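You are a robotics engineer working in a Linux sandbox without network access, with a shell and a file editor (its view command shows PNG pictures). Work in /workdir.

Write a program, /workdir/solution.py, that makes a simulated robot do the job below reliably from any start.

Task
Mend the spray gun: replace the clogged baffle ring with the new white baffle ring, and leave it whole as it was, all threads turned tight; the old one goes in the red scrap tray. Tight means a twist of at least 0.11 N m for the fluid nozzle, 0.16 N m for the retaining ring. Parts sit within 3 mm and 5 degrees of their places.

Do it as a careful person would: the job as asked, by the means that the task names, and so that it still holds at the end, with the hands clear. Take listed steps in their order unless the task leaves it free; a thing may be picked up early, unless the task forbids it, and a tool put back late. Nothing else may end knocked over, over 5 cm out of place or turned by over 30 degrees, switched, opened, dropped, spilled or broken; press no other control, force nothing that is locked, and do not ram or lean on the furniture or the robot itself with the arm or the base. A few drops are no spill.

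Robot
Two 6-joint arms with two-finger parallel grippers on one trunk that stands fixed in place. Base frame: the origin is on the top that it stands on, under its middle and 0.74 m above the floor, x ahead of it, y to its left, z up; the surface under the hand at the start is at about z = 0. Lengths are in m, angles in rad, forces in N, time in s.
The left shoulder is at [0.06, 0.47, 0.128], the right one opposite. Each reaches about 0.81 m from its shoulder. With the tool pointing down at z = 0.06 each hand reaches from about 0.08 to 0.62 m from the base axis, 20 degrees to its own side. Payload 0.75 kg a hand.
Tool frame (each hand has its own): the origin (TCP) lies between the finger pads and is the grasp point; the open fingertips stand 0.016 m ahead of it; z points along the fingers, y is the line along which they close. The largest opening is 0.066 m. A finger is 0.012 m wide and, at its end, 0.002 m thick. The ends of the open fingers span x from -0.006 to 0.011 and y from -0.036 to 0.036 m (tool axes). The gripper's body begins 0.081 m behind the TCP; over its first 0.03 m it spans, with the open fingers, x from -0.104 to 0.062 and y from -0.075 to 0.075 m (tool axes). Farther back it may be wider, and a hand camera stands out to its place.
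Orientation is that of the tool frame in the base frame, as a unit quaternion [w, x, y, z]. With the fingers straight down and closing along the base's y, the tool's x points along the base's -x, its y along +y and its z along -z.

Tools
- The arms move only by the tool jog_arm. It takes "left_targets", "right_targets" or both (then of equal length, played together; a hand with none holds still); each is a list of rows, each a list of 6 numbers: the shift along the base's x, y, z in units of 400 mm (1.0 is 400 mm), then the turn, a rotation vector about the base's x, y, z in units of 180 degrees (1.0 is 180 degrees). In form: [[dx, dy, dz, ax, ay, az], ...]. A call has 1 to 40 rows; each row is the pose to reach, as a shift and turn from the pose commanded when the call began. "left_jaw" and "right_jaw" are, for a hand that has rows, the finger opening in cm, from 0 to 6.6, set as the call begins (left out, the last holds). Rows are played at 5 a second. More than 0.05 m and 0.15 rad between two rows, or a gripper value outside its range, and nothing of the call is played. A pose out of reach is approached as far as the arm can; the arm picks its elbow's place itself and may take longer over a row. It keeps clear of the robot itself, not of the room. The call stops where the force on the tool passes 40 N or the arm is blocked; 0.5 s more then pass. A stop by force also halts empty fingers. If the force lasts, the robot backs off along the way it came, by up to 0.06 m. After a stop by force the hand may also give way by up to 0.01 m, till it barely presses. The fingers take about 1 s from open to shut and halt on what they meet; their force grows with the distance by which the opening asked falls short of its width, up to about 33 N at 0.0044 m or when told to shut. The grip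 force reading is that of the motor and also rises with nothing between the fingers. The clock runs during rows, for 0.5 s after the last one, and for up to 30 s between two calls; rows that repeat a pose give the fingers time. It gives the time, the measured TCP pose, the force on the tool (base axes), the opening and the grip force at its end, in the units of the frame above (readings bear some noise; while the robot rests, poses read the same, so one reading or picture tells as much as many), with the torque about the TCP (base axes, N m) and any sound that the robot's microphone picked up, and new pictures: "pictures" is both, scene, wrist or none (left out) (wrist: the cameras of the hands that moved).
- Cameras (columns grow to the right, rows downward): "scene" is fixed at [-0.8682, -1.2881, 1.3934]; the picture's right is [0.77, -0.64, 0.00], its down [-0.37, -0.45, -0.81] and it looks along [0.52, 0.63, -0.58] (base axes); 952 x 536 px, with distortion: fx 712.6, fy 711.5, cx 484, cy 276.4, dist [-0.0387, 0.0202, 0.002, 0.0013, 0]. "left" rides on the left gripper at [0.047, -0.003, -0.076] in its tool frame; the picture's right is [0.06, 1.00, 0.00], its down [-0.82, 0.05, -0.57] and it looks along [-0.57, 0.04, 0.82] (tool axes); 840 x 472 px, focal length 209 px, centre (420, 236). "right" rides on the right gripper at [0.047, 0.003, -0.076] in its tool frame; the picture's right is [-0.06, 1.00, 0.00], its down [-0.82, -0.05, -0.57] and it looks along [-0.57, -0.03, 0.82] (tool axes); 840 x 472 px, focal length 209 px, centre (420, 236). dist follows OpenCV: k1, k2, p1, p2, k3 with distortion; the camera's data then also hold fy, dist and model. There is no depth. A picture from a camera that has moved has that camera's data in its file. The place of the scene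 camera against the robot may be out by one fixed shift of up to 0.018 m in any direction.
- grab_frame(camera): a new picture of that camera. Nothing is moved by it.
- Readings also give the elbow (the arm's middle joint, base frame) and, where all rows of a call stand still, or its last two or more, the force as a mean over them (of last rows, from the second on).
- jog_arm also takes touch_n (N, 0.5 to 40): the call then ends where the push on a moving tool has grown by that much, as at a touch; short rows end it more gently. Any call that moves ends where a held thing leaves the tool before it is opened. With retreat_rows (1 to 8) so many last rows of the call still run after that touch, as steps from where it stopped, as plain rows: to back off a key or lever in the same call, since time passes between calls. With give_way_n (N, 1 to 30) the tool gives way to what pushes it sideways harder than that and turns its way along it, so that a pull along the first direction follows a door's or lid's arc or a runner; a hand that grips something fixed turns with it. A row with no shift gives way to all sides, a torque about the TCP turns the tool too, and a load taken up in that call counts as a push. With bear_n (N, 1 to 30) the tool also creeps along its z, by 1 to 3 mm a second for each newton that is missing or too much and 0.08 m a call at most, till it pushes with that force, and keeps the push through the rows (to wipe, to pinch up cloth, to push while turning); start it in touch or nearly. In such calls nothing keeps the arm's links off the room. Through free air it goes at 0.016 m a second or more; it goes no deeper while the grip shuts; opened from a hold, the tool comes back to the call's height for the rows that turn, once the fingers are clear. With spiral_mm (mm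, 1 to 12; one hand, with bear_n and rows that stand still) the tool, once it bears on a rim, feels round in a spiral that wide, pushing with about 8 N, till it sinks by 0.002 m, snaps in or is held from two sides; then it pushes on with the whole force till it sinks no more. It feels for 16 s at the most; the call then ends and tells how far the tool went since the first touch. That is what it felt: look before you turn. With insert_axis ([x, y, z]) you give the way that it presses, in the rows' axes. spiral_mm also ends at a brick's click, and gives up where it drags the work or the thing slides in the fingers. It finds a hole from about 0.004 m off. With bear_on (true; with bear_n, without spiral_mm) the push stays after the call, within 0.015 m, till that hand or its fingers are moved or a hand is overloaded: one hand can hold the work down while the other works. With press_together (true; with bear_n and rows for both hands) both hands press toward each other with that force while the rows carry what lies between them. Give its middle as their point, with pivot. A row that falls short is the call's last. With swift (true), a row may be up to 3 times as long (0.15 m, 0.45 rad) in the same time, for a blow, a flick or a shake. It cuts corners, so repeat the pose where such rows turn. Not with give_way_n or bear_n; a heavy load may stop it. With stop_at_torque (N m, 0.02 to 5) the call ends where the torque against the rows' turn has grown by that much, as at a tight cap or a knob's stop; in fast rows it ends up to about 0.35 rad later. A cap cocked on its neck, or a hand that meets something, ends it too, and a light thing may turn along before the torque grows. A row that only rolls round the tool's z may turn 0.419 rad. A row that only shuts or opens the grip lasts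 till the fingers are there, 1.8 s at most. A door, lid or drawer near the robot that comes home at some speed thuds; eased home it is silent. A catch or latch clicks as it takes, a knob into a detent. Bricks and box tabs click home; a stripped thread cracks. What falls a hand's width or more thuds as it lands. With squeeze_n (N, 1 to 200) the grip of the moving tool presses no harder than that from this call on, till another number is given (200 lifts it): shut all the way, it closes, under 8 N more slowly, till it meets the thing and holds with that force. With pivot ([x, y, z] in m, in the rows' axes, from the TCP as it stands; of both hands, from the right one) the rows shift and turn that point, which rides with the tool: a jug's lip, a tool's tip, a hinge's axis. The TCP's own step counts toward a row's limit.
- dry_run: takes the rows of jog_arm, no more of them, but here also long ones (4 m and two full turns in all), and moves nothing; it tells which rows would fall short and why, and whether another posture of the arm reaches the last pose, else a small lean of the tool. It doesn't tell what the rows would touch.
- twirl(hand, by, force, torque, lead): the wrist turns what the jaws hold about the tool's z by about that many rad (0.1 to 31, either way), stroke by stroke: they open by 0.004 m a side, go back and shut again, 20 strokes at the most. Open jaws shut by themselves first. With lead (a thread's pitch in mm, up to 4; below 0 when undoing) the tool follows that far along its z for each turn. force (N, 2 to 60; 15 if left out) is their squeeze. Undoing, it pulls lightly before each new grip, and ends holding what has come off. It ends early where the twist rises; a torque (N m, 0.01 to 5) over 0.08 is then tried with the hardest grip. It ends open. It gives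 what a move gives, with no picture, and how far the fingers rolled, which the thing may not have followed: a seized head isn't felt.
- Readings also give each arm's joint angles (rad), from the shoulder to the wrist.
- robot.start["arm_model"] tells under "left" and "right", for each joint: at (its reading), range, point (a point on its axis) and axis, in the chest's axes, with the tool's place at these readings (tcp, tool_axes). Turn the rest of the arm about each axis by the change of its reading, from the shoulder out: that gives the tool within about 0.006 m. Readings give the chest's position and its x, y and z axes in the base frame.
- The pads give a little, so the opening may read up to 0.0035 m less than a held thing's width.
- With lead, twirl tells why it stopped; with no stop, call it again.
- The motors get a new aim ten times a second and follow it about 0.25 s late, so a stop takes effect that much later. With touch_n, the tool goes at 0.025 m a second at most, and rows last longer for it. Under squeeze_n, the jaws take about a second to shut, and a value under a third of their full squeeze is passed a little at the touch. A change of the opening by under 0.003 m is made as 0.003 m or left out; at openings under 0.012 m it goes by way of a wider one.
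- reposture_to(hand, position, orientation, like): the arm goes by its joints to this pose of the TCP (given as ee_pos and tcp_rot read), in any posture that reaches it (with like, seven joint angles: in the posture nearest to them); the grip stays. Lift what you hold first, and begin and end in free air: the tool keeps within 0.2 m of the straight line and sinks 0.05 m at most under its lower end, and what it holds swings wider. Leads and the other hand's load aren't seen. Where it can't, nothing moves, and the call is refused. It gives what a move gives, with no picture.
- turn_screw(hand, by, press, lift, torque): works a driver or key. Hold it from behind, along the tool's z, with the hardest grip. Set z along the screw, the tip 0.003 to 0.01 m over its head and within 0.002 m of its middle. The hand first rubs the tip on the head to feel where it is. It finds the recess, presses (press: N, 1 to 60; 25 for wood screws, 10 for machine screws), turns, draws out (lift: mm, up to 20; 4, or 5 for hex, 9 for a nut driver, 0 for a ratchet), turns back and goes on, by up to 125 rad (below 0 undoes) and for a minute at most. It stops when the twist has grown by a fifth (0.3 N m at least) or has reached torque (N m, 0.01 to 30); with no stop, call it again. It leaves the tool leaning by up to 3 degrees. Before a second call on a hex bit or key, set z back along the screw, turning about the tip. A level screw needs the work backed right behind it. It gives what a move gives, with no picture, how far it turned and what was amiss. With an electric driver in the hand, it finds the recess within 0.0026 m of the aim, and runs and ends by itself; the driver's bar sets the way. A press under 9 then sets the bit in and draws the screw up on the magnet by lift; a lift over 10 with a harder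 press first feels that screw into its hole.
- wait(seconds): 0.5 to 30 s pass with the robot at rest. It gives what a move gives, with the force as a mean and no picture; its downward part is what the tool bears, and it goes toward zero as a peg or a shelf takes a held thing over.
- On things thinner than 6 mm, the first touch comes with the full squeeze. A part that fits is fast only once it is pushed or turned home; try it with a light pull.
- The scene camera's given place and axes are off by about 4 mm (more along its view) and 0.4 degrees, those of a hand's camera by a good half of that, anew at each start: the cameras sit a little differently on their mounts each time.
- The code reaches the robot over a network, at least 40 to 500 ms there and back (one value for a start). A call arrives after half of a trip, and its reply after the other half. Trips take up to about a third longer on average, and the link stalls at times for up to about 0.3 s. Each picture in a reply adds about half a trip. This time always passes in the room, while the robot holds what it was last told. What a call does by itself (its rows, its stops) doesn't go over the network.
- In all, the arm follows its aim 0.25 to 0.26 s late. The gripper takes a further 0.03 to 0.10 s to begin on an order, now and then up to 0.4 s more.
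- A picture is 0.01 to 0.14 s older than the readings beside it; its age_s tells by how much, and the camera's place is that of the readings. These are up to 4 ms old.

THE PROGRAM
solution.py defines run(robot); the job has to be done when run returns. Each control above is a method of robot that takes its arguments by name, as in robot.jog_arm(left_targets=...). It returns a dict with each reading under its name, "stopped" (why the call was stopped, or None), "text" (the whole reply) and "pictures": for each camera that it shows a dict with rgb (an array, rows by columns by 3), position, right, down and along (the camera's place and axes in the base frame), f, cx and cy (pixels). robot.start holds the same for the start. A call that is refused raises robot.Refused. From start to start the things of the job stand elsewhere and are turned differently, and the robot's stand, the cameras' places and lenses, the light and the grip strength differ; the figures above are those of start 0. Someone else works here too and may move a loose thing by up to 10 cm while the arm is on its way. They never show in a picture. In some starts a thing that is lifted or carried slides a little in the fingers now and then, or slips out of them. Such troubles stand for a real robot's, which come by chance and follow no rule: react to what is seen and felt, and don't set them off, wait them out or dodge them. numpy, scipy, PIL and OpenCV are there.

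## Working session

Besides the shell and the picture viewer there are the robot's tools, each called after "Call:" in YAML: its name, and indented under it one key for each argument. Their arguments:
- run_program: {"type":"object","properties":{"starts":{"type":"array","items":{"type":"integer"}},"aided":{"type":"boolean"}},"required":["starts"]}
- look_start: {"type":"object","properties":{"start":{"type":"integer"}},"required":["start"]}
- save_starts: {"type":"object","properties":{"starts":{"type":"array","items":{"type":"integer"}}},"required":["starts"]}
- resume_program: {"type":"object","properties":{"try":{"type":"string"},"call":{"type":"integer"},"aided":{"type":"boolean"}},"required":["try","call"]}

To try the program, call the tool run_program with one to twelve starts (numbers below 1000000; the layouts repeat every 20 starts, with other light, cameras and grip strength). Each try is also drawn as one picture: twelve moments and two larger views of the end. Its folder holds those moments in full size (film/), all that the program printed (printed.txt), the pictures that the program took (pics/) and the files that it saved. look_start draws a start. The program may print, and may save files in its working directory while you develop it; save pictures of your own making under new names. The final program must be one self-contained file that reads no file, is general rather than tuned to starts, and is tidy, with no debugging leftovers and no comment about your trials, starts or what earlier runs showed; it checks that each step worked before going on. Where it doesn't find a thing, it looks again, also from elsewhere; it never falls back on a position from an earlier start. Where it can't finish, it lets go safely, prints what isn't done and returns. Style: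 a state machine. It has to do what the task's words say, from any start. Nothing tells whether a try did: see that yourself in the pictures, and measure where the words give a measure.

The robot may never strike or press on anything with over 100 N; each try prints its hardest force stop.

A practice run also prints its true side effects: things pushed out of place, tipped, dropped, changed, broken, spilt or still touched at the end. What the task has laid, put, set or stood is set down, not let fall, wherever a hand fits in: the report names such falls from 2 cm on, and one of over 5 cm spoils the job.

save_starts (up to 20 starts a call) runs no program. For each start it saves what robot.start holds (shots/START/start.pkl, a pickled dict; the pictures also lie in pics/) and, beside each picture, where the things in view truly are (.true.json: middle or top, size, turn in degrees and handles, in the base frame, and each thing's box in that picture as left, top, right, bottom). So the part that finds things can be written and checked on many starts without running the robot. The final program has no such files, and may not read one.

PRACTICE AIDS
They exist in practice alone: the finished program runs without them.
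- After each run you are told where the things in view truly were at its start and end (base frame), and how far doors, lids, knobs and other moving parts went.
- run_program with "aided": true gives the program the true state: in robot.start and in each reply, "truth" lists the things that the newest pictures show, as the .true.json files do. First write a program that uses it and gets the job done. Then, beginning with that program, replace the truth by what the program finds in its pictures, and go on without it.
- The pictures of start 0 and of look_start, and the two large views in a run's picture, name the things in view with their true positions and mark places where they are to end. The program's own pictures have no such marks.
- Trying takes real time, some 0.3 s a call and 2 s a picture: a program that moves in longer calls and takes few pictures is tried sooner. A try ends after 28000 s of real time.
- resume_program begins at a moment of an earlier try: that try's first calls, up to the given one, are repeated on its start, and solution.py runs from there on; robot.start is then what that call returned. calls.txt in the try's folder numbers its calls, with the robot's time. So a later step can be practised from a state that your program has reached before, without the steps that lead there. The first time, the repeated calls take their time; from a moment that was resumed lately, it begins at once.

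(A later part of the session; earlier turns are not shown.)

```bash
cd /workdir; wc -l src/*.py; cat src/10_geometry.py src/20_vision.py
```

```text
  310 src/10_geometry.py
  217 src/20_vision.py
   95 src/30_models.py
  176 src/40_arm.py
  103 src/45_eye.py
  285 src/50_shop.py
  360 src/60_job.py
 1546 total
import itertools

import cv2
import numpy as np
from scipy.spatial import ConvexHull
from scipy.spatial.transform import Rotation

MM = 0.001
DEG = np.pi / 180
UP = np.array([0.0, 0.0, 1.0])


# ---------------------------------------------------------------- geometry

def rot(vector):
    return Rotation.from_rotvec(vector).as_matrix()


def rotvec(matrix):
    return Rotation.from_matrix(matrix).as_rotvec()


def unit(vector):
    return vector / (np.linalg.norm(vector, axis=-1, keepdims=True) + 1e-12)


def ramp(x, low, high):
    return np.clip((x - low) / (high - low), 0, 1)


def wrap(angle, period=2 * np.pi):
    return (angle + period / 2) % period - period / 2


def circle(count):
    angles = np.arange(count) * 2 * np.pi / count
    return np.c_[np.cos(angles), np.sin(angles), np.zeros(count)]


def downward(heading, lean=0.0):
    """Tool orientation with the fingers down, swung forward by `lean`, turned about the vertical."""
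    return rot(UP * heading) @ rot([0, -lean, 0]) @ np.diag([-1.0, 1.0, -1.0])


class Pose:
    """A rigid transform; calling it maps points."""

    def __init__(self, R=None, t=(0, 0, 0)):
        self.R = np.eye(3) if R is None else np.array(R, float)
        self.t = np.array(t, float)

    @staticmethod
    def upright(x, y, z=0.0, yaw=0.0):
        return Pose(rot(UP * yaw), [x, y, z])

    def __matmul__(self, other):
        return Pose(self.R @ other.R, self.R @ other.t + self.t)

    def __call__(self, points):
        return np.asarray(points) @ self.R.T + self.t

    def inv(self):
        return Pose(self.R.T, -self.R.T @ self.t)

    def shifted(self, shift):
        return Pose(self.R, self.t + shift)

    def nudged(self, twist):
        """Turned about its own origin by twist[:3], shifted by twist[3:]."""
        return Pose(rot(twist[:3]) @ self.R, self.t + twist[3:])

    def twist_from(self, other):
        return np.r_[rotvec(self.R @ other.R.T), self.t - other.t]

    @property
    def yaw(self):
        return np.arctan2(-self.R[0, 1], self.R[1, 1])

    @property
    def tilt(self):
        return np.arccos(np.clip(self.R[2, 2], -1, 1))


# ------------------------------------------------------------------ solids
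# A solid gives points on its outline as seen from an eye (with their tangents and a point
# inside), and tells which other points it hides. Sizes are given in millimetres.

class Box:
    """A box with rounded edges."""

    def __init__(self, x, y, z, colour=None, radius=0.0, spacing=6.0):
        self.low, self.high = np.sort([x, y, z], axis=1).T * MM
        self.colour, self.radius = colour, radius * MM
        self.middle = (self.low + self.high) / 2
        half = (self.high - self.low) / 2 - self.radius
        points, tangents, across = [], [], []
        for axis in range(3):
            count = int(2 * half[axis] / (spacing * MM))
            first, second = np.eye(3)[(axis + 1) % 3], np.eye(3)[(axis + 2) % 3]
            for a, b in [(1, 1), (1, -1), (-1, 1), (-1, -1)]:
                for along in (np.arange(count) + 0.5) / max(count, 1) * 2 - 1:
                    points.append(self.middle + half * (np.eye(3)[axis] * along + a * first + b * second))
                    tangents.append(np.eye(3)[axis])
                    across.append([a * first, b * second])
        self.points, self.tangents, self.across = map(np.array, (points, tangents, across))

    def outline(self, eye):
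        view = np.einsum('nij,nj->ni', self.across, eye - self.points)
        sine = np.minimum(self.radius / (np.linalg.norm(view, axis=1, keepdims=True) + 1e-9), 1)
        view = unit(view)
        side = np.sign(view[:, :1] - view[:, 1:]) * view[:, ::-1] * [-1, 1]
        normal = sine * view + np.sqrt(1 - sine ** 2) * side
        seen = normal.min(axis=1) >= 0
        points = self.points + self.radius * np.einsum('ni,nij->nj', normal, self.across)
        return points[seen], self.tangents[seen], np.tile(self.middle, (seen.sum(), 1))

    def hides(self, eye, points):
        ray = points - eye + 1e-9
        grow = 0.8 * MM - 0.3 * self.radius
        a, b = (self.low - grow - eye) / ray, (self.high + grow - eye) / ray
        return blocks(ray, np.minimum(a, b).max(axis=1), np.maximum(a, b).min(axis=1))


class Basin(Box):
    """A box that is open at the top."""

    def hides(self, eye, points):
        return np.zeros(len(points), bool)


class Drum:
    """A cylinder about the z axis. `rims` names what of it gives a dependable edge: the far or near
    half of its top rim, the rim of a bore, the near half of its bottom rim, its sides."""

    def __init__(self, radius, z, colour=None, rims='far near', count=48):
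        self.radius, (self.bottom, self.top) = radius * MM, np.array(z) * MM
        self.colour, self.rims = colour, rims.split()
        self.out = circle(count)
        self.hull = np.vstack([self.out * self.radius + UP * z for z in (self.bottom, self.top)])

    def outline(self, eye):
        facing = self.out @ eye > self.radius
        parts = []
        for name, z, seen, inside in [('far', self.top, ~facing, 0), ('near', self.top, facing, 0),
                                      ('bore', self.top, facing | ~facing, 2), ('bottom', self.bottom, facing, 0)]:
            if name in self.rims:
                rim = self.out[seen] * self.radius
                parts.append((rim + UP * z, np.cross(UP, self.out[seen]), rim * inside + UP * z))
        distance = np.hypot(eye[0], eye[1])
        if 'sides' in self.rims and distance > 1.3 * self.radius:
            heights = np.arange(self.bottom + 2 * MM, self.top - MM, 3 * MM)[:, None] * UP
            for sign in (-1, 1):
                angle = np.arctan2(eye[1], eye[0]) + sign * np.arccos(self.radius / distance)
                foot = self.radius * np.array([np.cos(angle), np.sin(angle), 0])
                parts.append((foot + heights, np.tile(UP, (len(heights), 1)), heights))
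        return tuple(np.vstack(column) for column in zip(*parts))

    def hides(self, eye, points):
        ray = points - eye + 1e-9
        grow = 0.6 * MM
        a, b = (ray[:, :2] ** 2).sum(axis=1), ray[:, :2] @ eye[:2]
        square = b * b - a * (eye[:2] @ eye[:2] - (self.radius + grow) ** 2)
        root = np.sqrt(np.maximum(square, 0))
        low, high = (self.bottom - grow - eye[2]) / ray[:, 2], (self.top + grow - eye[2]) / ray[:, 2]
        return (square > 0) & blocks(ray, np.maximum((-b - root) / a, np.minimum(low, high)),
                                     np.minimum((-b + root) / a, np.maximum(low, high)))


class Holes:
    """Eight dark holes in a circle on a level face."""

    colour = 'hole'

    def __init__(self, pitch, radius, z):
        self.middles = np.repeat(circle(8) * pitch + UP * z, 8, axis=0) * MM
        self.hull = self.middles + np.tile(circle(8), (8, 1)) * radius * MM

    def outline(self, eye):
        return self.hull, np.cross(UP, unit(self.hull - self.middles)), self.middles

    def hides(self, eye, points):
        return np.zeros(len(points), bool)


class Convex:
    """The convex hull of some corners."""

    def __init__(self, corners):
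        self.hull = np.array(corners) * MM
        self.middle = self.hull.mean(axis=0)
        self.planes = np.unique(ConvexHull(self.hull).equations.round(9), axis=0)

    def hides(self, eye, points):
        ray = points - eye
        slope = ray @ self.planes[:, :3].T + 1e-12
        crossing = (0.6 * MM - self.planes @ np.r_[eye, 1]) / slope
        return blocks(ray, np.where(slope < 0, crossing, -9).max(axis=1), np.where(slope > 0, crossing, 9).min(axis=1))


class Turned:
    """A body of revolution that gives its outer outline from any side. It is made of convex pieces,
    each a list of (radius, z)."""

    def __init__(self, colour, *pieces):
        self.colour = colour
        self.pieces = [Convex(np.vstack([circle(24) * radius + UP * z for radius, z in piece])) for piece in pieces]
        self.hull = np.vstack([piece.hull for piece in self.pieces])

    def outline(self, eye):
        parts = []
        for piece in self.pieces:
            rays, (along, *across) = piece.hull - eye, np.linalg.svd([piece.middle - eye])[2]
            flat = rays @ np.transpose(across) / (rays @ along)[:, None] * np.linalg.norm(piece.middle - eye)
            order = cv2.convexHull(np.float32(flat / MM), returnPoints=False)[:, 0]
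            order = np.r_[order, order[0]]
            lengths = np.r_[0, np.cumsum(np.linalg.norm(np.diff(flat[order], axis=0), axis=1))]
            place = np.interp(np.arange(0, lengths[-1], 1.8 * MM), lengths, np.arange(len(order)))
            first, second = piece.hull[order[place.astype(int)]], piece.hull[order[place.astype(int) + 1]]
            points = first + (place % 1)[:, None] * (second - first)
            free = ~np.any([other.hides(eye, 2 * points - eye) & (other is not piece) for other in self.pieces], axis=0)
            parts.append((points[free], unit(second - first)[free], np.tile(piece.middle, (free.sum(), 1))))
        return tuple(np.vstack(column) for column in zip(*parts))

    def hides(self, eye, points):
        return np.any([piece.hides(eye, points) for piece in self.pieces], axis=0)


class Wedge(Convex):
    """A block that tapers in x from its foot to its top; all its edges in sight count."""

    colour = 'metal'

    def __init__(self, foot, top, y, z):
        super().__init__([[a, b, height] for height, x in zip(z, (foot, top)) for a in x for b in y])
        corners = self.hull
        on = abs(np.c_[corners, np.ones(8)] @ self.planes.T) < 1e-7
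        points, tangents, faces = [], [], []
        for a, b in itertools.combinations(range(8), 2):
            edge = corners[b] - corners[a]
            if (on[a] & on[b]).sum() == 2 and np.linalg.norm(edge) > 4 * MM:
                for share in (0.2, 0.4, 0.6, 0.8):
                    points.append(corners[a] + share * edge)
                    tangents.append(unit(edge))
                    faces.append(on[a] & on[b])
        self.points, self.tangents, self.faces = map(np.array, (points, tangents, faces))

    def outline(self, eye):
        seen = (self.faces & (self.planes @ np.r_[eye, 1] > 0)).any(axis=1)
        return self.points[seen], self.tangents[seen], np.tile(self.middle, (seen.sum(), 1))


class Finger:
    """The three straight edges of a fingertip as the hand camera sees them, in the tool frame."""

    CORNERS = np.array([[14.9, 17.0, -20], [8.05, 0.4, 16.2], [-1.8, 0.0, 15.3], [-14.8, 3.6, -19.7]]) * MM
    colour = 'dark'

    def __init__(self, side, gap):
        self.corners = (self.CORNERS + [0, gap / 2, 0]) * [1, side, 1]

    def outline(self, eye):
        points, tangents = [], []
        for i, shares in enumerate([np.linspace(.1, .93, 14), np.linspace(.25, .75, 4), np.linspace(.07, .95, 14)]):
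            edge = self.corners[i + 1] - self.corners[i]
            points.append(self.corners[i] + shares[:, None] * edge)
            tangents.append(np.tile(unit(edge), (len(shares), 1)))
        points = np.vstack(points)
        return points, np.vstack(tangents), np.tile(self.corners.mean(axis=0), (len(points), 1))

    def hides(self, eye, points):
        return np.zeros(len(points), bool)


class Blind:
    """A solid that only hides others."""

    colour = None

    def __init__(self, solid):
        self.hides = solid.hides


def blocks(ray, enter, leave):
    return (enter < leave) & (leave > 0) & (enter < 1 - 2.5 * MM / np.linalg.norm(ray, axis=1))


class Body:
    """Solids at a pose. `slack` is how far a fit may expect it to be from its prior: turn (3), shift (3)."""

    def __init__(self, solids, pose, slack=(0,) * 6):
        self.solids, self.pose, self.slack = solids, pose, np.array(slack, float)
        self.prior = None
        self.support = self.edges = 0.0

    def seen(self, share, least):
        """Whether the last fit found enough of its outline."""
        return self.support > max(share * self.edges, least)

    def shadow(self):
        return Body([Blind(solid) for solid in self.solids], self.pose)


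def slack(tilt=0.0, yaw=0.0, xy=0.0, z=0.0):
    return np.array([tilt * DEG, tilt * DEG, yaw * DEG, xy * MM, xy * MM, z * MM])


def grid(reach, step):
    """All twists within a reach, a step apart."""
    axes = [np.arange(-round(r / s), round(r / s) + 1) * s if r else [0.0] for r, s in zip(reach, step)]
    return np.stack(np.meshgrid(*axes), axis=-1).reshape(-1, 6)


# ------------------------------------------------------------------ vision

COARSE, MEDIUM, FINE = [16, 12, 10, 8, 6, 4, 3, 2, 2], [8, 6, 4, 3, 2, 2], [3, 3, 2, 2]     # pixels, fit by fit


class View:
    """A hand camera's picture, with maps of how much each pixel looks like each material."""

    TABLE = (-0.05, -0.12)      # log(red / green), log(blue / green) of the bench top

    def __init__(self, picture):
        self.rgb = np.asarray(picture['rgb'])
        self.focal = np.array([picture['f'], picture.get('fy', picture['f'])])
        self.centre = np.array([picture['cx'], picture['cy']]) - 0.5
        if 'dist' in picture:
            matrix = np.array([[self.focal[0], 0, self.centre[0]], [0, self.focal[1], self.centre[1]], [0, 0, 1]])
            self.rgb = cv2.undistort(self.rgb, matrix, np.asarray(picture['dist'], float))
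        self.size = np.array(self.rgb.shape[1::-1])
        image = cv2.GaussianBlur(self.rgb.astype(np.float32), (0, 0), 0.6)
        red, blue = self.chroma(image)
        bench = ((abs(red - self.TABLE[0]) < 0.075) & (abs(blue - self.TABLE[1]) < 0.1)
                 & (image[..., 1] > 60) & (image[..., 1] < 235))
        if bench.mean() > 0.03:
            cast = [self.TABLE[0] - np.median(red[bench]), 0, self.TABLE[1] - np.median(blue[bench])]
            image *= np.exp(cast).astype(np.float32)
        self.image = image
        self.red, self.blue = self.chroma(image)
        self.maps = {}
        self.covered = np.zeros(self.rgb.shape[:2], np.uint8)

    @staticmethod
    def chroma(image):
        logs = np.log(image + 8)
        return logs[..., 0] - logs[..., 1], logs[..., 2] - logs[..., 1]

    def material(self, name):
        if name not in self.maps:
            red, blue, light = self.red, self.blue, self.image.max(axis=2)
            self.maps[name] = {
                'vice': lambda: ramp(blue, -0.02, 0.2) * ramp(red, -0.75, -0.45),
                'ring': lambda: ramp(-red, 0.25, 0.5) * ramp(blue, -0.15, 0.05),
                'brass': lambda: ramp(-blue, 0.25, 0.6) * ramp(red, -0.25, -0.05) * ramp(-blue - 1.5 * red, -0.1, 0.15),
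                'wood': lambda: ramp(red - blue, 0.15, 0.42) * ramp(-red, -0.5, -0.35),
                'red': lambda: ramp(red, 0.15, 0.5) * ramp(blue + 0.5 * red, -0.1, 0.1),
                'paper': lambda: ramp(red, -0.01, 0.03) * ramp(-red, -0.16, -0.12) * ramp(blue, -0.2, -0.15) * ramp(light, 70, 100),
                'dark': lambda: ramp(-light, -110, -60),
            }[name]().astype(np.float32)
        return self.maps[name]

    def project(self, points):
        """Pixels of points in the camera frame."""
        return points[..., :2] / np.maximum(points[..., 2:], 1e-3) * self.focal + self.centre

    def on_level(self, camera, pixels, z):
        """Where the rays through the pixels meet the height z, and whether they go down to it."""
        pixels = np.atleast_2d(pixels)
        rays = np.c_[(pixels - self.centre) / self.focal, np.ones(len(pixels))] @ camera.R.T
        return camera.t + rays * ((z - camera.t[2]) / np.minimum(rays[:, 2:], -1e-3)), rays[:, 2] < -0.1

    @staticmethod
    def sample(image, pixels):
        pixels = pixels.astype(np.float32)
        return cv2.remap(image, pixels[..., 0], pixels[..., 1], cv2.INTER_LINEAR, borderMode=cv2.BORDER_REPLICATE)

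    def change(self, image, pixels, way):
        return self.sample(image, pixels - way) - self.sample(image, pixels + way)

    def cover_fingers(self, mount, gap):
        for side in (-1, 1):
            a, b, c, d = self.project(mount.inv()(Finger(side, gap).corners))
            far = [[self.centre[0] + side * 2000, a[1] - 25], a + [0, -12]]
            outline = np.array(far + [a, b, c, c + 4 * (d - c), [self.centre[0] + side * 2000, 2000]])
            cv2.fillPoly(self.covered, [outline.astype(np.int32)], 1)
        self.covered = cv2.dilate(self.covered, np.ones((5, 5), np.uint8))

    def cover(self, camera, body):
        """Mask a held body, all but a bore that is wide enough to look through."""
        def paint(points, value):
            outline = cv2.convexHull(self.project(camera.inv()(body.pose(points))).round().astype(np.int32))
            cv2.fillConvexPoly(self.covered, outline, value)
            cv2.polylines(self.covered, [outline], True, 1, 7)

        paint(np.vstack([solid.hull for solid in body.solids]), 1)
        for solid in body.solids:
            if isinstance(solid, Drum) and 'bore' in solid.rims and solid.radius > 10 * MM:
                paint(solid.out * solid.radius + UP * solid.top, 0)

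    def find_edges(self, pixels, normals, colour, reach):
        """Along each outward normal: how far off the material ends, and how surely (0 to 1).
        Shiny metal has no colour of its own: any sharp step close by is taken for its edge."""
        steps = np.arange(-reach - 4, reach + 4.01, 0.5)
        lines = pixels[:, None] + steps[:, None] * normals[:, None]
        sideways = (normals[:, ::-1] * [-1, 1])[:, None]
        shade = sum(self.sample(self.image, lines + k * sideways) for k in (-1, 0, 1)) / 3
        inner = np.arange(8, len(steps) - 8)
        if colour == 'metal':
            drop = np.linalg.norm(shade[:, inner - 2] - shade[:, inner + 2], axis=2)
            drop = drop / (drop + 20) * (reach <= 4)
        elif colour == 'hole':
            drop = np.maximum((shade[:, inner + 2] - shade[:, inner - 2]).sum(axis=2), 0)
            drop = drop / (drop + 35) * (reach <= 4)
        else:
            share = sum(self.sample(self.material(colour), lines + k * sideways) for k in (-1, 0, 1)) / 3
            drop = sum(share[:, inner - k] - share[:, inner + k] for k in (2, 3, 4)) / 3
        best = np.argmax(drop - 0.25 * (steps[inner] / reach) ** 2, axis=1)
        rows, window = np.arange(len(pixels)), np.arange(-5, 6)
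        shade = shade[rows[:, None], inner[best][:, None] + window]
        step = shade[:, 1:3].mean(axis=1) - shade[:, -3:-1].mean(axis=1)
        slope = np.einsum('nkc,nc->nk', shade[:, :-2] - shade[:, 2:], unit(step))
        slope = np.maximum(slope - 0.4 * slope.max(axis=1, keepdims=True), 0) + 1e-9
        offsets = steps[inner[best]] + 0.5 * (slope @ window[1:-1]) / slope.sum(axis=1)
        return offsets, ramp(drop[rows, best], 0.2, 0.6) * ramp(np.linalg.norm(step, axis=1), 8, 35)

    def outlines(self, camera, bodies):
        """The outline points in sight, as (body, colour, points, pixels, outward normals)."""
        pieces = []
        for body in bodies:
            eye = body.pose.inv()(camera.t)
            for solid in body.solids:
                if solid.colour:
                    points, tangents, inside = solid.outline(eye)
                    pieces.append((body, solid, body.pose(points), tangents @ body.pose.R.T, body.pose(inside)))
        if not pieces:
            return []
        points, tangents, inside = (np.vstack([piece[k] for piece in pieces]) for k in (2, 3, 4))
        owner = np.repeat(np.arange(len(pieces)), [len(piece[2]) for piece in pieces])
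        to_camera = camera.inv()
        pixels = self.project(to_camera(points))
        normals = unit(self.project(to_camera(points + 1e-4 * tangents)) - pixels)[:, ::-1] * [-1, 1]
        normals *= np.sign(((pixels - self.project(to_camera(inside))) * normals).sum(axis=1))[:, None]
        seen = ((to_camera(points)[:, 2] > 0.02) & (pixels > 4).all(axis=1) & (pixels < self.size - 5).all(axis=1)
                & (abs((unit(points - camera.t) * tangents).sum(axis=1)) < 0.97))
        seen[seen] = self.covered[tuple(np.round(pixels[seen]).astype(int).T[::-1])] == 0
        for body in bodies:
            local = body.pose.inv()
            eye, others = local(camera.t), local(points)
            for solid in body.solids:
                own = np.array([piece[0] is body and piece[1] is solid for piece in pieces])[owner]
                seen &= own | ~solid.hides(eye, others)
        chosen = [seen & (owner == k) for k in range(len(pieces))]
        return [(piece[0], piece[1].colour, points[c], pixels[c], normals[c])
                for piece, c in zip(pieces, chosen) if c.any()]

    def edginess(self, pixels, normals, colour, span):
        """How much the material seems to end at each pixel, across the given normals."""
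        if colour == 'metal':
            across, along = (np.linalg.norm(self.change(self.image, pixels, span * way), axis=-1)
                             for way in (normals, normals[:, ::-1] * [-1, 1]))
            score = (across - along) / (across + along + 10 * span)
        elif colour == 'hole':
            rise = -self.change(self.image, pixels, span * normals).sum(axis=-1)
            score = rise / (abs(rise) + 35 * span)
        else:
            score = self.change(self.material(colour), pixels, (span + 0.5) * normals)
        return score * (self.sample(self.covered, pixels) == 0) * ((pixels > 0) & (pixels < self.size)).all(axis=-1)

    def search(self, camera, bodies, reach, step, others=(), span=1.0):
        """The twist about the first body's origin that best lays the bodies' outlines on the
        picture's edges, and its score."""
        twists, origin = grid(reach, step), bodies[0].pose.t
        turns = Rotation.from_rotvec(twists[:, :3]).as_matrix()
        score, count = np.zeros(len(twists)), 10
        for owner, colour, points, _, normals in self.outlines(camera, [*bodies, *others]):
            if owner in bodies:
                moved = (points - origin) @ turns.transpose(0, 2, 1) + origin + twists[:, None, 3:]
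                score += self.edginess(self.project(camera.inv()(moved)), normals, colour, span).sum(axis=1)
                count += len(points)
        score = score / count - 0.02 * ((twists / np.maximum(reach, 1e-9)) ** 2).sum(axis=1)
        return twists[score.argmax()], score.max()

    def fit(self, tool, mount, tool_slack, bodies, reaches, start=None):
        """Lay the bodies' outlines on the picture's edges by moving the tool and the bodies within
        their slack. Returns the tool's pose; updates each body's pose and support."""
        slacks = np.concatenate([tool_slack] + [body.slack for body in bodies])
        priors = [tool] + [body.prior or body.pose for body in bodies]
        tool = start or tool
        for reach in reaches:
            camera = tool @ mount
            hessian, gradient = np.eye(len(slacks)), np.zeros(len(slacks))
            for body in bodies:
                body.support = body.edges = 0.0
            for body, colour, points, pixels, normals in self.outlines(camera, bodies):
                offsets, trust = self.find_edges(pixels, normals, colour, reach)
                body.support += (trust * (abs(offsets) < 1.2)).sum()
                body.edges += len(offsets)
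                depth = camera.inv()(points)[:, 2:]
                pull = np.c_[normals * self.focal, -((pixels - self.centre) * normals).sum(axis=1)] / depth @ camera.R.T
                jacobian = np.zeros((len(points), len(slacks)))
                jacobian[:, :6] = -np.c_[np.cross(points - tool.t, pull), pull]
                column = 6 * (1 + bodies.index(body))
                jacobian[:, column:column + 6] = np.c_[np.cross(points - body.pose.t, pull), pull]
                jacobian *= slacks
                spread = max(0.5, reach / 3)
                weights = trust / (spread ** 2 + offsets ** 2)
                hessian += jacobian.T @ (jacobian * weights[:, None])
                gradient += jacobian.T @ (weights * offsets)
            poses = [tool] + [body.pose for body in bodies]
            drift = np.concatenate([pose.twist_from(prior) for pose, prior in zip(poses, priors)])
            step = np.linalg.solve(hessian, gradient - drift / np.maximum(slacks, 1e-6) * (slacks > 0)) * slacks
            tool = tool.nudged(step[:6])
            for body, twist in zip(bodies, step[6:].reshape(-1, 6)):
                body.pose = body.pose.nudged(twist)
        return tool

    def blobs(self, camera, colour, z, least=12):
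        """The patches of a material, largest first, as points at the height z."""
        mask = ((self.material(colour) > 0.6) & (self.covered == 0)).astype(np.uint8)
        count, labels, stats, _ = cv2.connectedComponentsWithStats(cv2.morphologyEx(mask, cv2.MORPH_OPEN, np.ones((2, 2))))
        found = []
        for label in sorted(range(1, count), key=lambda k: -stats[k, cv2.CC_STAT_AREA])[:20]:
            if stats[label, cv2.CC_STAT_AREA] >= least:
                points, below = self.on_level(camera, np.argwhere(labels == label)[:, ::-1], z)
                if below.mean() > 0.5:
                    found.append(points[below])
        return found
```

```bash
cd /workdir; cat src/30_models.py src/40_arm.py
```

```text
# ------------------------------------------------------------------ things
# The gun's frame stands on the bench under the spray axis, with x away from the grip.
# A part's frame is at the middle of its underside.

class Station:
    """A thing on the bench that a hand takes its bearings from. It is looked for around patches
    of a colour that lie at `mark` in its frame, and looks the same after a turn by `period`."""

    def __init__(self, name, solids, colour, mark, period, floor):
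        self.name, self.solids, self.colour, self.period = name, solids, colour, period
        self.mark, self.floor = np.array(mark) * MM, floor * MM


class Part:
    """A part of the gun's head. `postures` gives its solids for each tilt (in degrees) at which it can lie.
    In millimetres: its width between the pads; how far the fingertips stay above its underside; the heights
    of that underside on the gun where it is home, where it rests before it is screwed on, and where it clears
    all; and its place along the board."""

    def __init__(self, name, postures, width, tip, home, rest, clear, spot=0, tight=0.0, period=0):
        self.name, self.tight, self.period = name, tight, period * DEG
        self.postures = {tilt * DEG: solids for tilt, solids in postures.items()}
        self.solids, self.shape, *_ = postures.values()
        self.width, self.tip, self.home, self.rest, self.clear, self.spot = (
            np.array([width, tip, home, rest, clear, spot]) * MM)
        self.guided = self.rest + 0.2 * (self.clear - self.rest)       # below this it can only slide home
        self.radius = self.solids[0].radius
        self.height = max(solid.hull[:, 2].max() for solid in self.solids)
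        self.middle = UP * min(self.height / 2, self.tip + 5 * MM)

    def posture(self, pose):
        return min(self.postures, key=lambda tilt: abs(tilt - pose.tilt))

    def body(self, pose):
        return Body(self.postures[self.posture(pose)], pose)

    def resting(self, R, point):
        """Its pose, turned by R, with its middle over a point and its lowest edge at that point's height."""
        return Pose(R, point - np.r_[(R @ self.middle)[:2], (self.shape[0].hull @ R[2]).min()])

    def settled(self, pose, z):
        """How it comes to lie on a level at z when it is let go at a pose."""
        R = rot(unit(np.cross(UP, pose.R[:, 2])) * (self.posture(pose) - pose.tilt)) @ pose.R
        return self.resting(R, np.r_[pose(self.middle)[:2], z])

    def grasp(self, pose, heading, lean):
        """The tool's pose for taking it. On its side, it is taken across its axis."""
        point = pose(self.middle)
        if not self.posture(pose):
            point = pose.t + UP * (self.tip + 5 * MM * (np.cos(lean) + abs(np.sin(lean))))
        elif self.posture(pose) < np.pi:
            heading += wrap(np.arctan2(pose.R[1, 2], pose.R[0, 2]) - heading, np.pi)
        return Pose(downward(heading, lean), point) @ Pose(t=-PAD)


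PAD = np.array([3, 0, 11]) * MM                                 # the middle of the pads, in the tool frame
GUN = Station('spray gun', [
    Box((-128.3, 40.1), (-50, 50), (0, 9.5), 'vice', 3),
    Box((-114.2, -51.1), (15.4, 38.4), (8, 82.7), 'vice', 3.1), Box((-114.2, -51.1), (-15.4, -38.4), (8, 82.7), 'vice', 3.1),
    Box((-114, -49), (-15, 15), (60, 85)), Box((-150, 0), (-11, 11), (60, 90)), Box((-90, 0), (-8, 8), (100, 112)),
    Box((0, 40), (-10, 10), (40, 125)), Box((-112, -52), (-66, -58), (45, 55)), Drum(14, (12, 130))],
    'vice', (-55, 0, 30), 2 * np.pi, 9.5)
BOARD = Station('parts board', [Box((-110, 110), (-60, 60), (0, 8), 'wood', spacing=8)], 'wood', (0, 0, 8), np.pi, 8)
TRAY = Station('scrap tray', [Basin((-65, 65), (-50, 50), (0, 28), 'red', 3)], 'red', (0, 0, 20), np.pi, 4)
BENCH = Station('bench', [], None, (0, 0, 0), 0, 0)
POST = [Drum(18.2, (132, 144.6)), Drum(4.5, (145, 162)), Drum(4.04, (160, 165.1), 'metal', count=16)]
NECK = [Drum(18.2, (132, 144.6), 'metal')] + POST[1:]          # its rim is dependable only where it is bare
PIN = np.array([-75, 20, 14.5]) * MM                            # where the spare baffle sits on the board
PIN_RADIUS = 7.5 * MM

RING = Part('retaining ring',
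            {0: [Drum(23.4, (0, 24), 'ring'), Drum(14.17, (23, 24), 'ring', 'bore')],
             90: [Turned('ring', [(23.4, 0), (23.4, 24)])],
             180: [Drum(23.4, (24, 0), 'ring'), Drum(19, (1, 0), 'metal', 'bore')]},
            45.2, 5, 136.3, 141.3, 194, 82, tight=0.16)
CAP = Part('air cap',
           {0: [Drum(16.2, (0, 2.5), 'brass', 'bottom'), Drum(13.65, (2, 27.1), 'brass', 'far'),
                Drum(3.3, (26, 27.1), 'metal', 'bore', 16), Wedge((7.3, 13.1), (10.5, 12.9), (-3.8, 3.8), (27.1, 37.8)),
                Wedge((-7.3, -13.1), (-10.5, -12.9), (-3.8, 3.8), (27.1, 37.8))],
            96: [Turned('brass', [(16.2, 0), (16.2, 2.5)], [(13.65, 2), (13.65, 27.1)])]},
           27, 11, 152.8, 152.8, 184, 33, period=180)
NOZZLE = Part('fluid nozzle',
              {0: [Drum(9.8, (0, 13.2), 'metal', 'far near bottom', 32), Drum(6, (13, 18)),
                   Drum(1.97, (20, 27.8), 'metal', count=16)],
               90: [Turned('metal', [(9.8, 0), (9.8, 13.2), (2, 23)], [(2, 22), (2, 27.8)])]},
              18.5, 3, 152.8, 157.3, 168, -20, tight=0.11)
OLD_BAFFLE, NEW_BAFFLE = (
    Part(name, {0: [Drum(16.5, (0, 8.4), 'metal', 'far'), Drum(5.04, (7, 8.4), 'metal', 'bore', 20), Holes(11.5, 1.7, 8.4)],
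                90: [Turned('metal', [(16.5, 0), (16.5, 8.4)])]}, 32, 2.3, 145, 145, 168, period=45)
    for name in ('clogged baffle ring', 'white baffle ring'))

MOUNTS = {'right': Pose(rot([-0.4683, -0.4975, 1.5752]), [0.047, 0.003, -0.076]),
          'left': Pose(rot([-0.4903, -0.4607, 1.4596]), [0.047, -0.003, -0.076])}


# --------------------------------------------------------------------- arm

class Trouble(Exception):
    """A step did not work."""


class Arm:
    """One arm, moved in joint space so that each joint's friction and sag can be allowed for."""

    JOINTS = [0, 1, 3, 4, 5, 6]
    STICTION = np.array([3.5, 12, 8, 3.5, 4.5, 4]) * 1e-3      # how far the aim leads a moving joint
    SCATTER = np.array([2, 4, 4, 2, 2.5, 2]) * 1e-3            # how well a joint that moves can be placed
    TOLERANCE = np.array([0.6 * DEG, 0.6 * DEG, 1.0 * DEG, 0.4 * MM, 0.4 * MM, 1.5 * MM])
    WRIST_STIFFNESS = 9.5                                       # N m per rad
    SUBSETS = [np.array(s) for s in itertools.product([False, True], repeat=6)]

    def __init__(self, robot, side):
        self.robot, self.side = robot, side
        model, chest = robot.start['arm_model'][side], np.array(robot.start['chest position'])
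        self.rest, self.limits, points, axes = (np.array(model[key], float)[self.JOINTS]
                                                for key in ('at', 'range', 'point', 'axis'))
        self.signs = np.array([np.sign(axes[0, 2]), 1, 1, np.sign(axes[0, 2]), 1, np.sign(axes[0, 2])])    # the left arm is a mirror image
        self.rest, self.points, self.axes = self.rest * self.signs, points + chest, unit(axes) * self.signs[:, None]
        self.shoulder = self.points[1]
        self.rest_pose = Pose(Rotation.from_matrix(np.array(model['tool_axes']).T).as_matrix(), model['tcp'] + chest)
        self.error = np.zeros(6)                                # from the pose that is read to the true one
        self.sag = np.array([0, -16, -9, 0, 0, 0]) * 1e-3
        self.adrift = True                                      # whether the commanded pose is in doubt
        self.take(robot.start)
        self.command, self.aim = Pose(downward(0), self.read.t), self.joints + self.sag

    def take(self, reply):
        self.joints = np.array(reply[self.side + '_joint angles'])[self.JOINTS] * self.signs
        self.gap = reply[self.side + '_finger_gap']
        self.torque = np.array(reply[self.side + '_wrist_torque'])
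        self.read = self.forward(self.joints)[0]

    @property
    def pose(self):
        return self.read.nudged(self.error)

    def forward(self, joints):
        pose, axes, points = Pose(), [], []
        for angle, point, axis in zip(joints - self.rest, self.points, self.axes):
            axes.append(pose.R @ axis)
            points.append(pose(point))
            turn = rot(axis * angle)
            pose = pose @ Pose(turn, point - turn @ point)
        pose = pose @ self.rest_pose
        return pose, np.c_[axes, np.cross(axes, pose.t - np.array(points))].T

    def solve(self, pose, joints):
        """The joint readings at a true pose, next to the given ones; None where it is out of reach."""
        goal = Pose(rot(-self.error[:3]) @ pose.R, pose.t - self.error[3:])
        for _ in range(25):
            there, jacobian = self.forward(joints)
            miss = goal.twist_from(there)
            if np.linalg.norm(miss) < 1e-5:
                joints = wrap(joints)
                inside = (joints > self.limits[:, 0] + 0.05) & (joints < self.limits[:, 1] - 0.05)
                return joints if inside.all() and joints[2] > 0.4 else None
            step = np.linalg.solve(jacobian.T @ jacobian + 1e-6 * np.eye(6), jacobian.T @ miss)
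            joints = joints + step / max(1, abs(step).max() / 0.3)
        return None

    def reach(self, pose):
        """The joint readings at a true pose, in the elbow-up posture."""
        x, y, _ = pose.t - self.shoulder
        azimuth = np.arctan2(y, x)
        return self.solve(pose, np.array([azimuth, 0.2, 1.2, 0, 1.7, wrap(azimuth - pose.yaw)]))

    def anchor(self, pose):
        """Go to a pose in free air by an absolute order, so that the commanded pose is known."""
        x, y, z, w = Rotation.from_matrix(pose.R).as_quat()
        self.take(self.robot.reposture_to(hand=self.side, position=pose.t.tolist(), orientation=[w, x, y, z]))
        self.command, self.aim, self.adrift = pose, self.solve(pose.nudged(self.error), self.joints), False

    def play(self, aims, jaw=None, **options):
        """Send joint aims as rows, with more between them where a step is too long."""
        if jaw is not None:
            options[self.side + '_jaw'] = round(float(jaw) * 100, 2)
        steps = [(self.aim, self.command)]
        for aim in aims:
            last, twist = steps[-1][0], self.forward(aim)[0].twist_from(steps[-1][1])
            count = int(max(np.linalg.norm(twist[:3]) / 0.142, np.linalg.norm(twist[3:]) / 0.04)) + 1
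            steps += [(between, self.forward(between)[0]) for between in np.linspace(last, aim, count + 1)[1:]]
        for first in range(1, len(steps), 40):
            twists = [pose.twist_from(self.command) for _, pose in steps[first:first + 40]]
            rows = [np.r_[twist[3:] / 0.4, twist[:3] / np.pi].tolist() for twist in twists]
            reply = self.robot.jog_arm(**{self.side + '_targets': rows}, **options)
            self.take(reply)
            self.aim, self.command = steps[first:first + 40][-1]
            if reply['stopped']:
                self.aim, self.command, self.adrift = self.joints, self.read, True
                raise Trouble(f'the {self.side} arm was stopped: {reply["stopped"]}')
            if np.linalg.norm(self.command.t - self.read.t) > 0.04:
                self.adrift = True
                raise Trouble(f'the {self.side} arm has fallen short')

    def follow(self, path, learn=0.25):
        """Run through joint positions, each joint's aim leading by its friction; end relaxed."""
        path = np.array(path)
        lead = np.clip(np.diff(path, axis=0, prepend=[self.joints]) / 1e-4, -1, 1) * self.STICTION
        aims = list(path + self.sag + lead)
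        self.play(aims + [aims[-1]] * 2 + [path[-1] + self.sag])
        self.sag += learn * np.clip(path[-1] - self.joints, -0.015, 0.015)

    def glide(self, target, pace=25 * MM):
        """Take the tool along a straight line, while the wrist's joints turn evenly to where they end."""
        end, path = self.reach(target), []
        if end is None:
            raise Trouble(f'the {self.side} arm cannot reach {target.t.round(3)}')
        way = self.forward(end)[0].t - self.read.t
        count = int(max(np.linalg.norm(way) / pace, abs(end - self.joints).max() / 0.09)) + 1
        for share in np.arange(1, count + 1) / count:
            joints = self.joints + share * (end - self.joints)
            for _ in range(5):
                there, jacobian = self.forward(joints)
                joints[:3] += np.linalg.lstsq(jacobian[3:, :3], self.read.t + share * way - there.t, rcond=0.02)[0]
            path.append(joints)
        self.follow(path)

    def miss(self, target):
        """How many tolerances the tool is from a pose."""
        return np.linalg.norm(target.twist_from(self.pose) / self.TOLERANCE)

    def trim(self, target, learn=0.25):
        """Make a small move with just those joints that promise the closest result."""
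        jacobian = self.forward(self.joints)[1] / self.TOLERANCE[:, None]
        wanted = target.twist_from(self.pose) / self.TOLERANCE
        options = []
        for subset in self.SUBSETS:
            step = np.zeros(6)
            step[subset] = np.linalg.lstsq(jacobian[:, subset], wanted, rcond=None)[0]
            cost = ((wanted - jacobian @ step) ** 2).sum() + ((jacobian * self.SCATTER * subset) ** 2).sum()
            options.append((cost, step))
        step = min(options, key=lambda option: option[0])[1]
        count = 2 + int(np.linalg.norm(wanted[3:] * self.TOLERANCE[3:]) / (3 * MM))
        if step.any():
            self.follow([self.joints + step * (k + 1) / count for k in range(count)], learn)
        return step.any()

    def settle(self, target, within=1.2, tries=6):
        """Trim until the tool is within so many tolerances of a pose."""
        if np.linalg.norm(target.t - self.pose.t) > 12 * MM or self.miss(target) > 40:
            self.glide(target)
        for _ in range(tries):
            if self.miss(target) < within or not self.trim(target):
                break

    def stir(self, target, radius):
        """Spiral out from a pose, and back to it the other way round."""
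        shares = np.linspace(0.15, 1, 13)
        offsets = radius * np.sqrt(shares) * np.exp(3.5j * np.pi * shares)
        path = [self.solve(target.shifted([offset.real, offset.imag, 0]), self.joints)
                for offset in [*offsets, *offsets[-2::-1], 0]]
        if all(joints is not None for joints in path):
            self.follow(path, learn=0)

    def roll(self, angle, press=0.0):
        """Turn the wrist alone (positive is clockwise from above), aiming `press` lower."""
        down = np.linalg.solve(self.forward(self.joints)[1], [0, 0, 0, 0, 0, -press])
        count = int(abs(angle) / 0.14) + 1
        aims = [self.aim + down + np.eye(6)[5] * angle * (k + 1) / count for k in range(count)]
        self.play(aims)

    def effort(self):
        """The wrist's clockwise twist, friction included: by its motor, and by how far it trails its aim."""
        return (self.torque[2] + self.WRIST_STIFFNESS * (self.aim[5] - self.joints[5] - 0.004)) / 2

    def jaws(self, gap, squeeze=None):
        """Open to a gap, or shut with a force, holding still."""
        options = {'squeeze_n': squeeze} if squeeze else {}
        self.play([self.aim] * 6, jaw=gap, **options)
```

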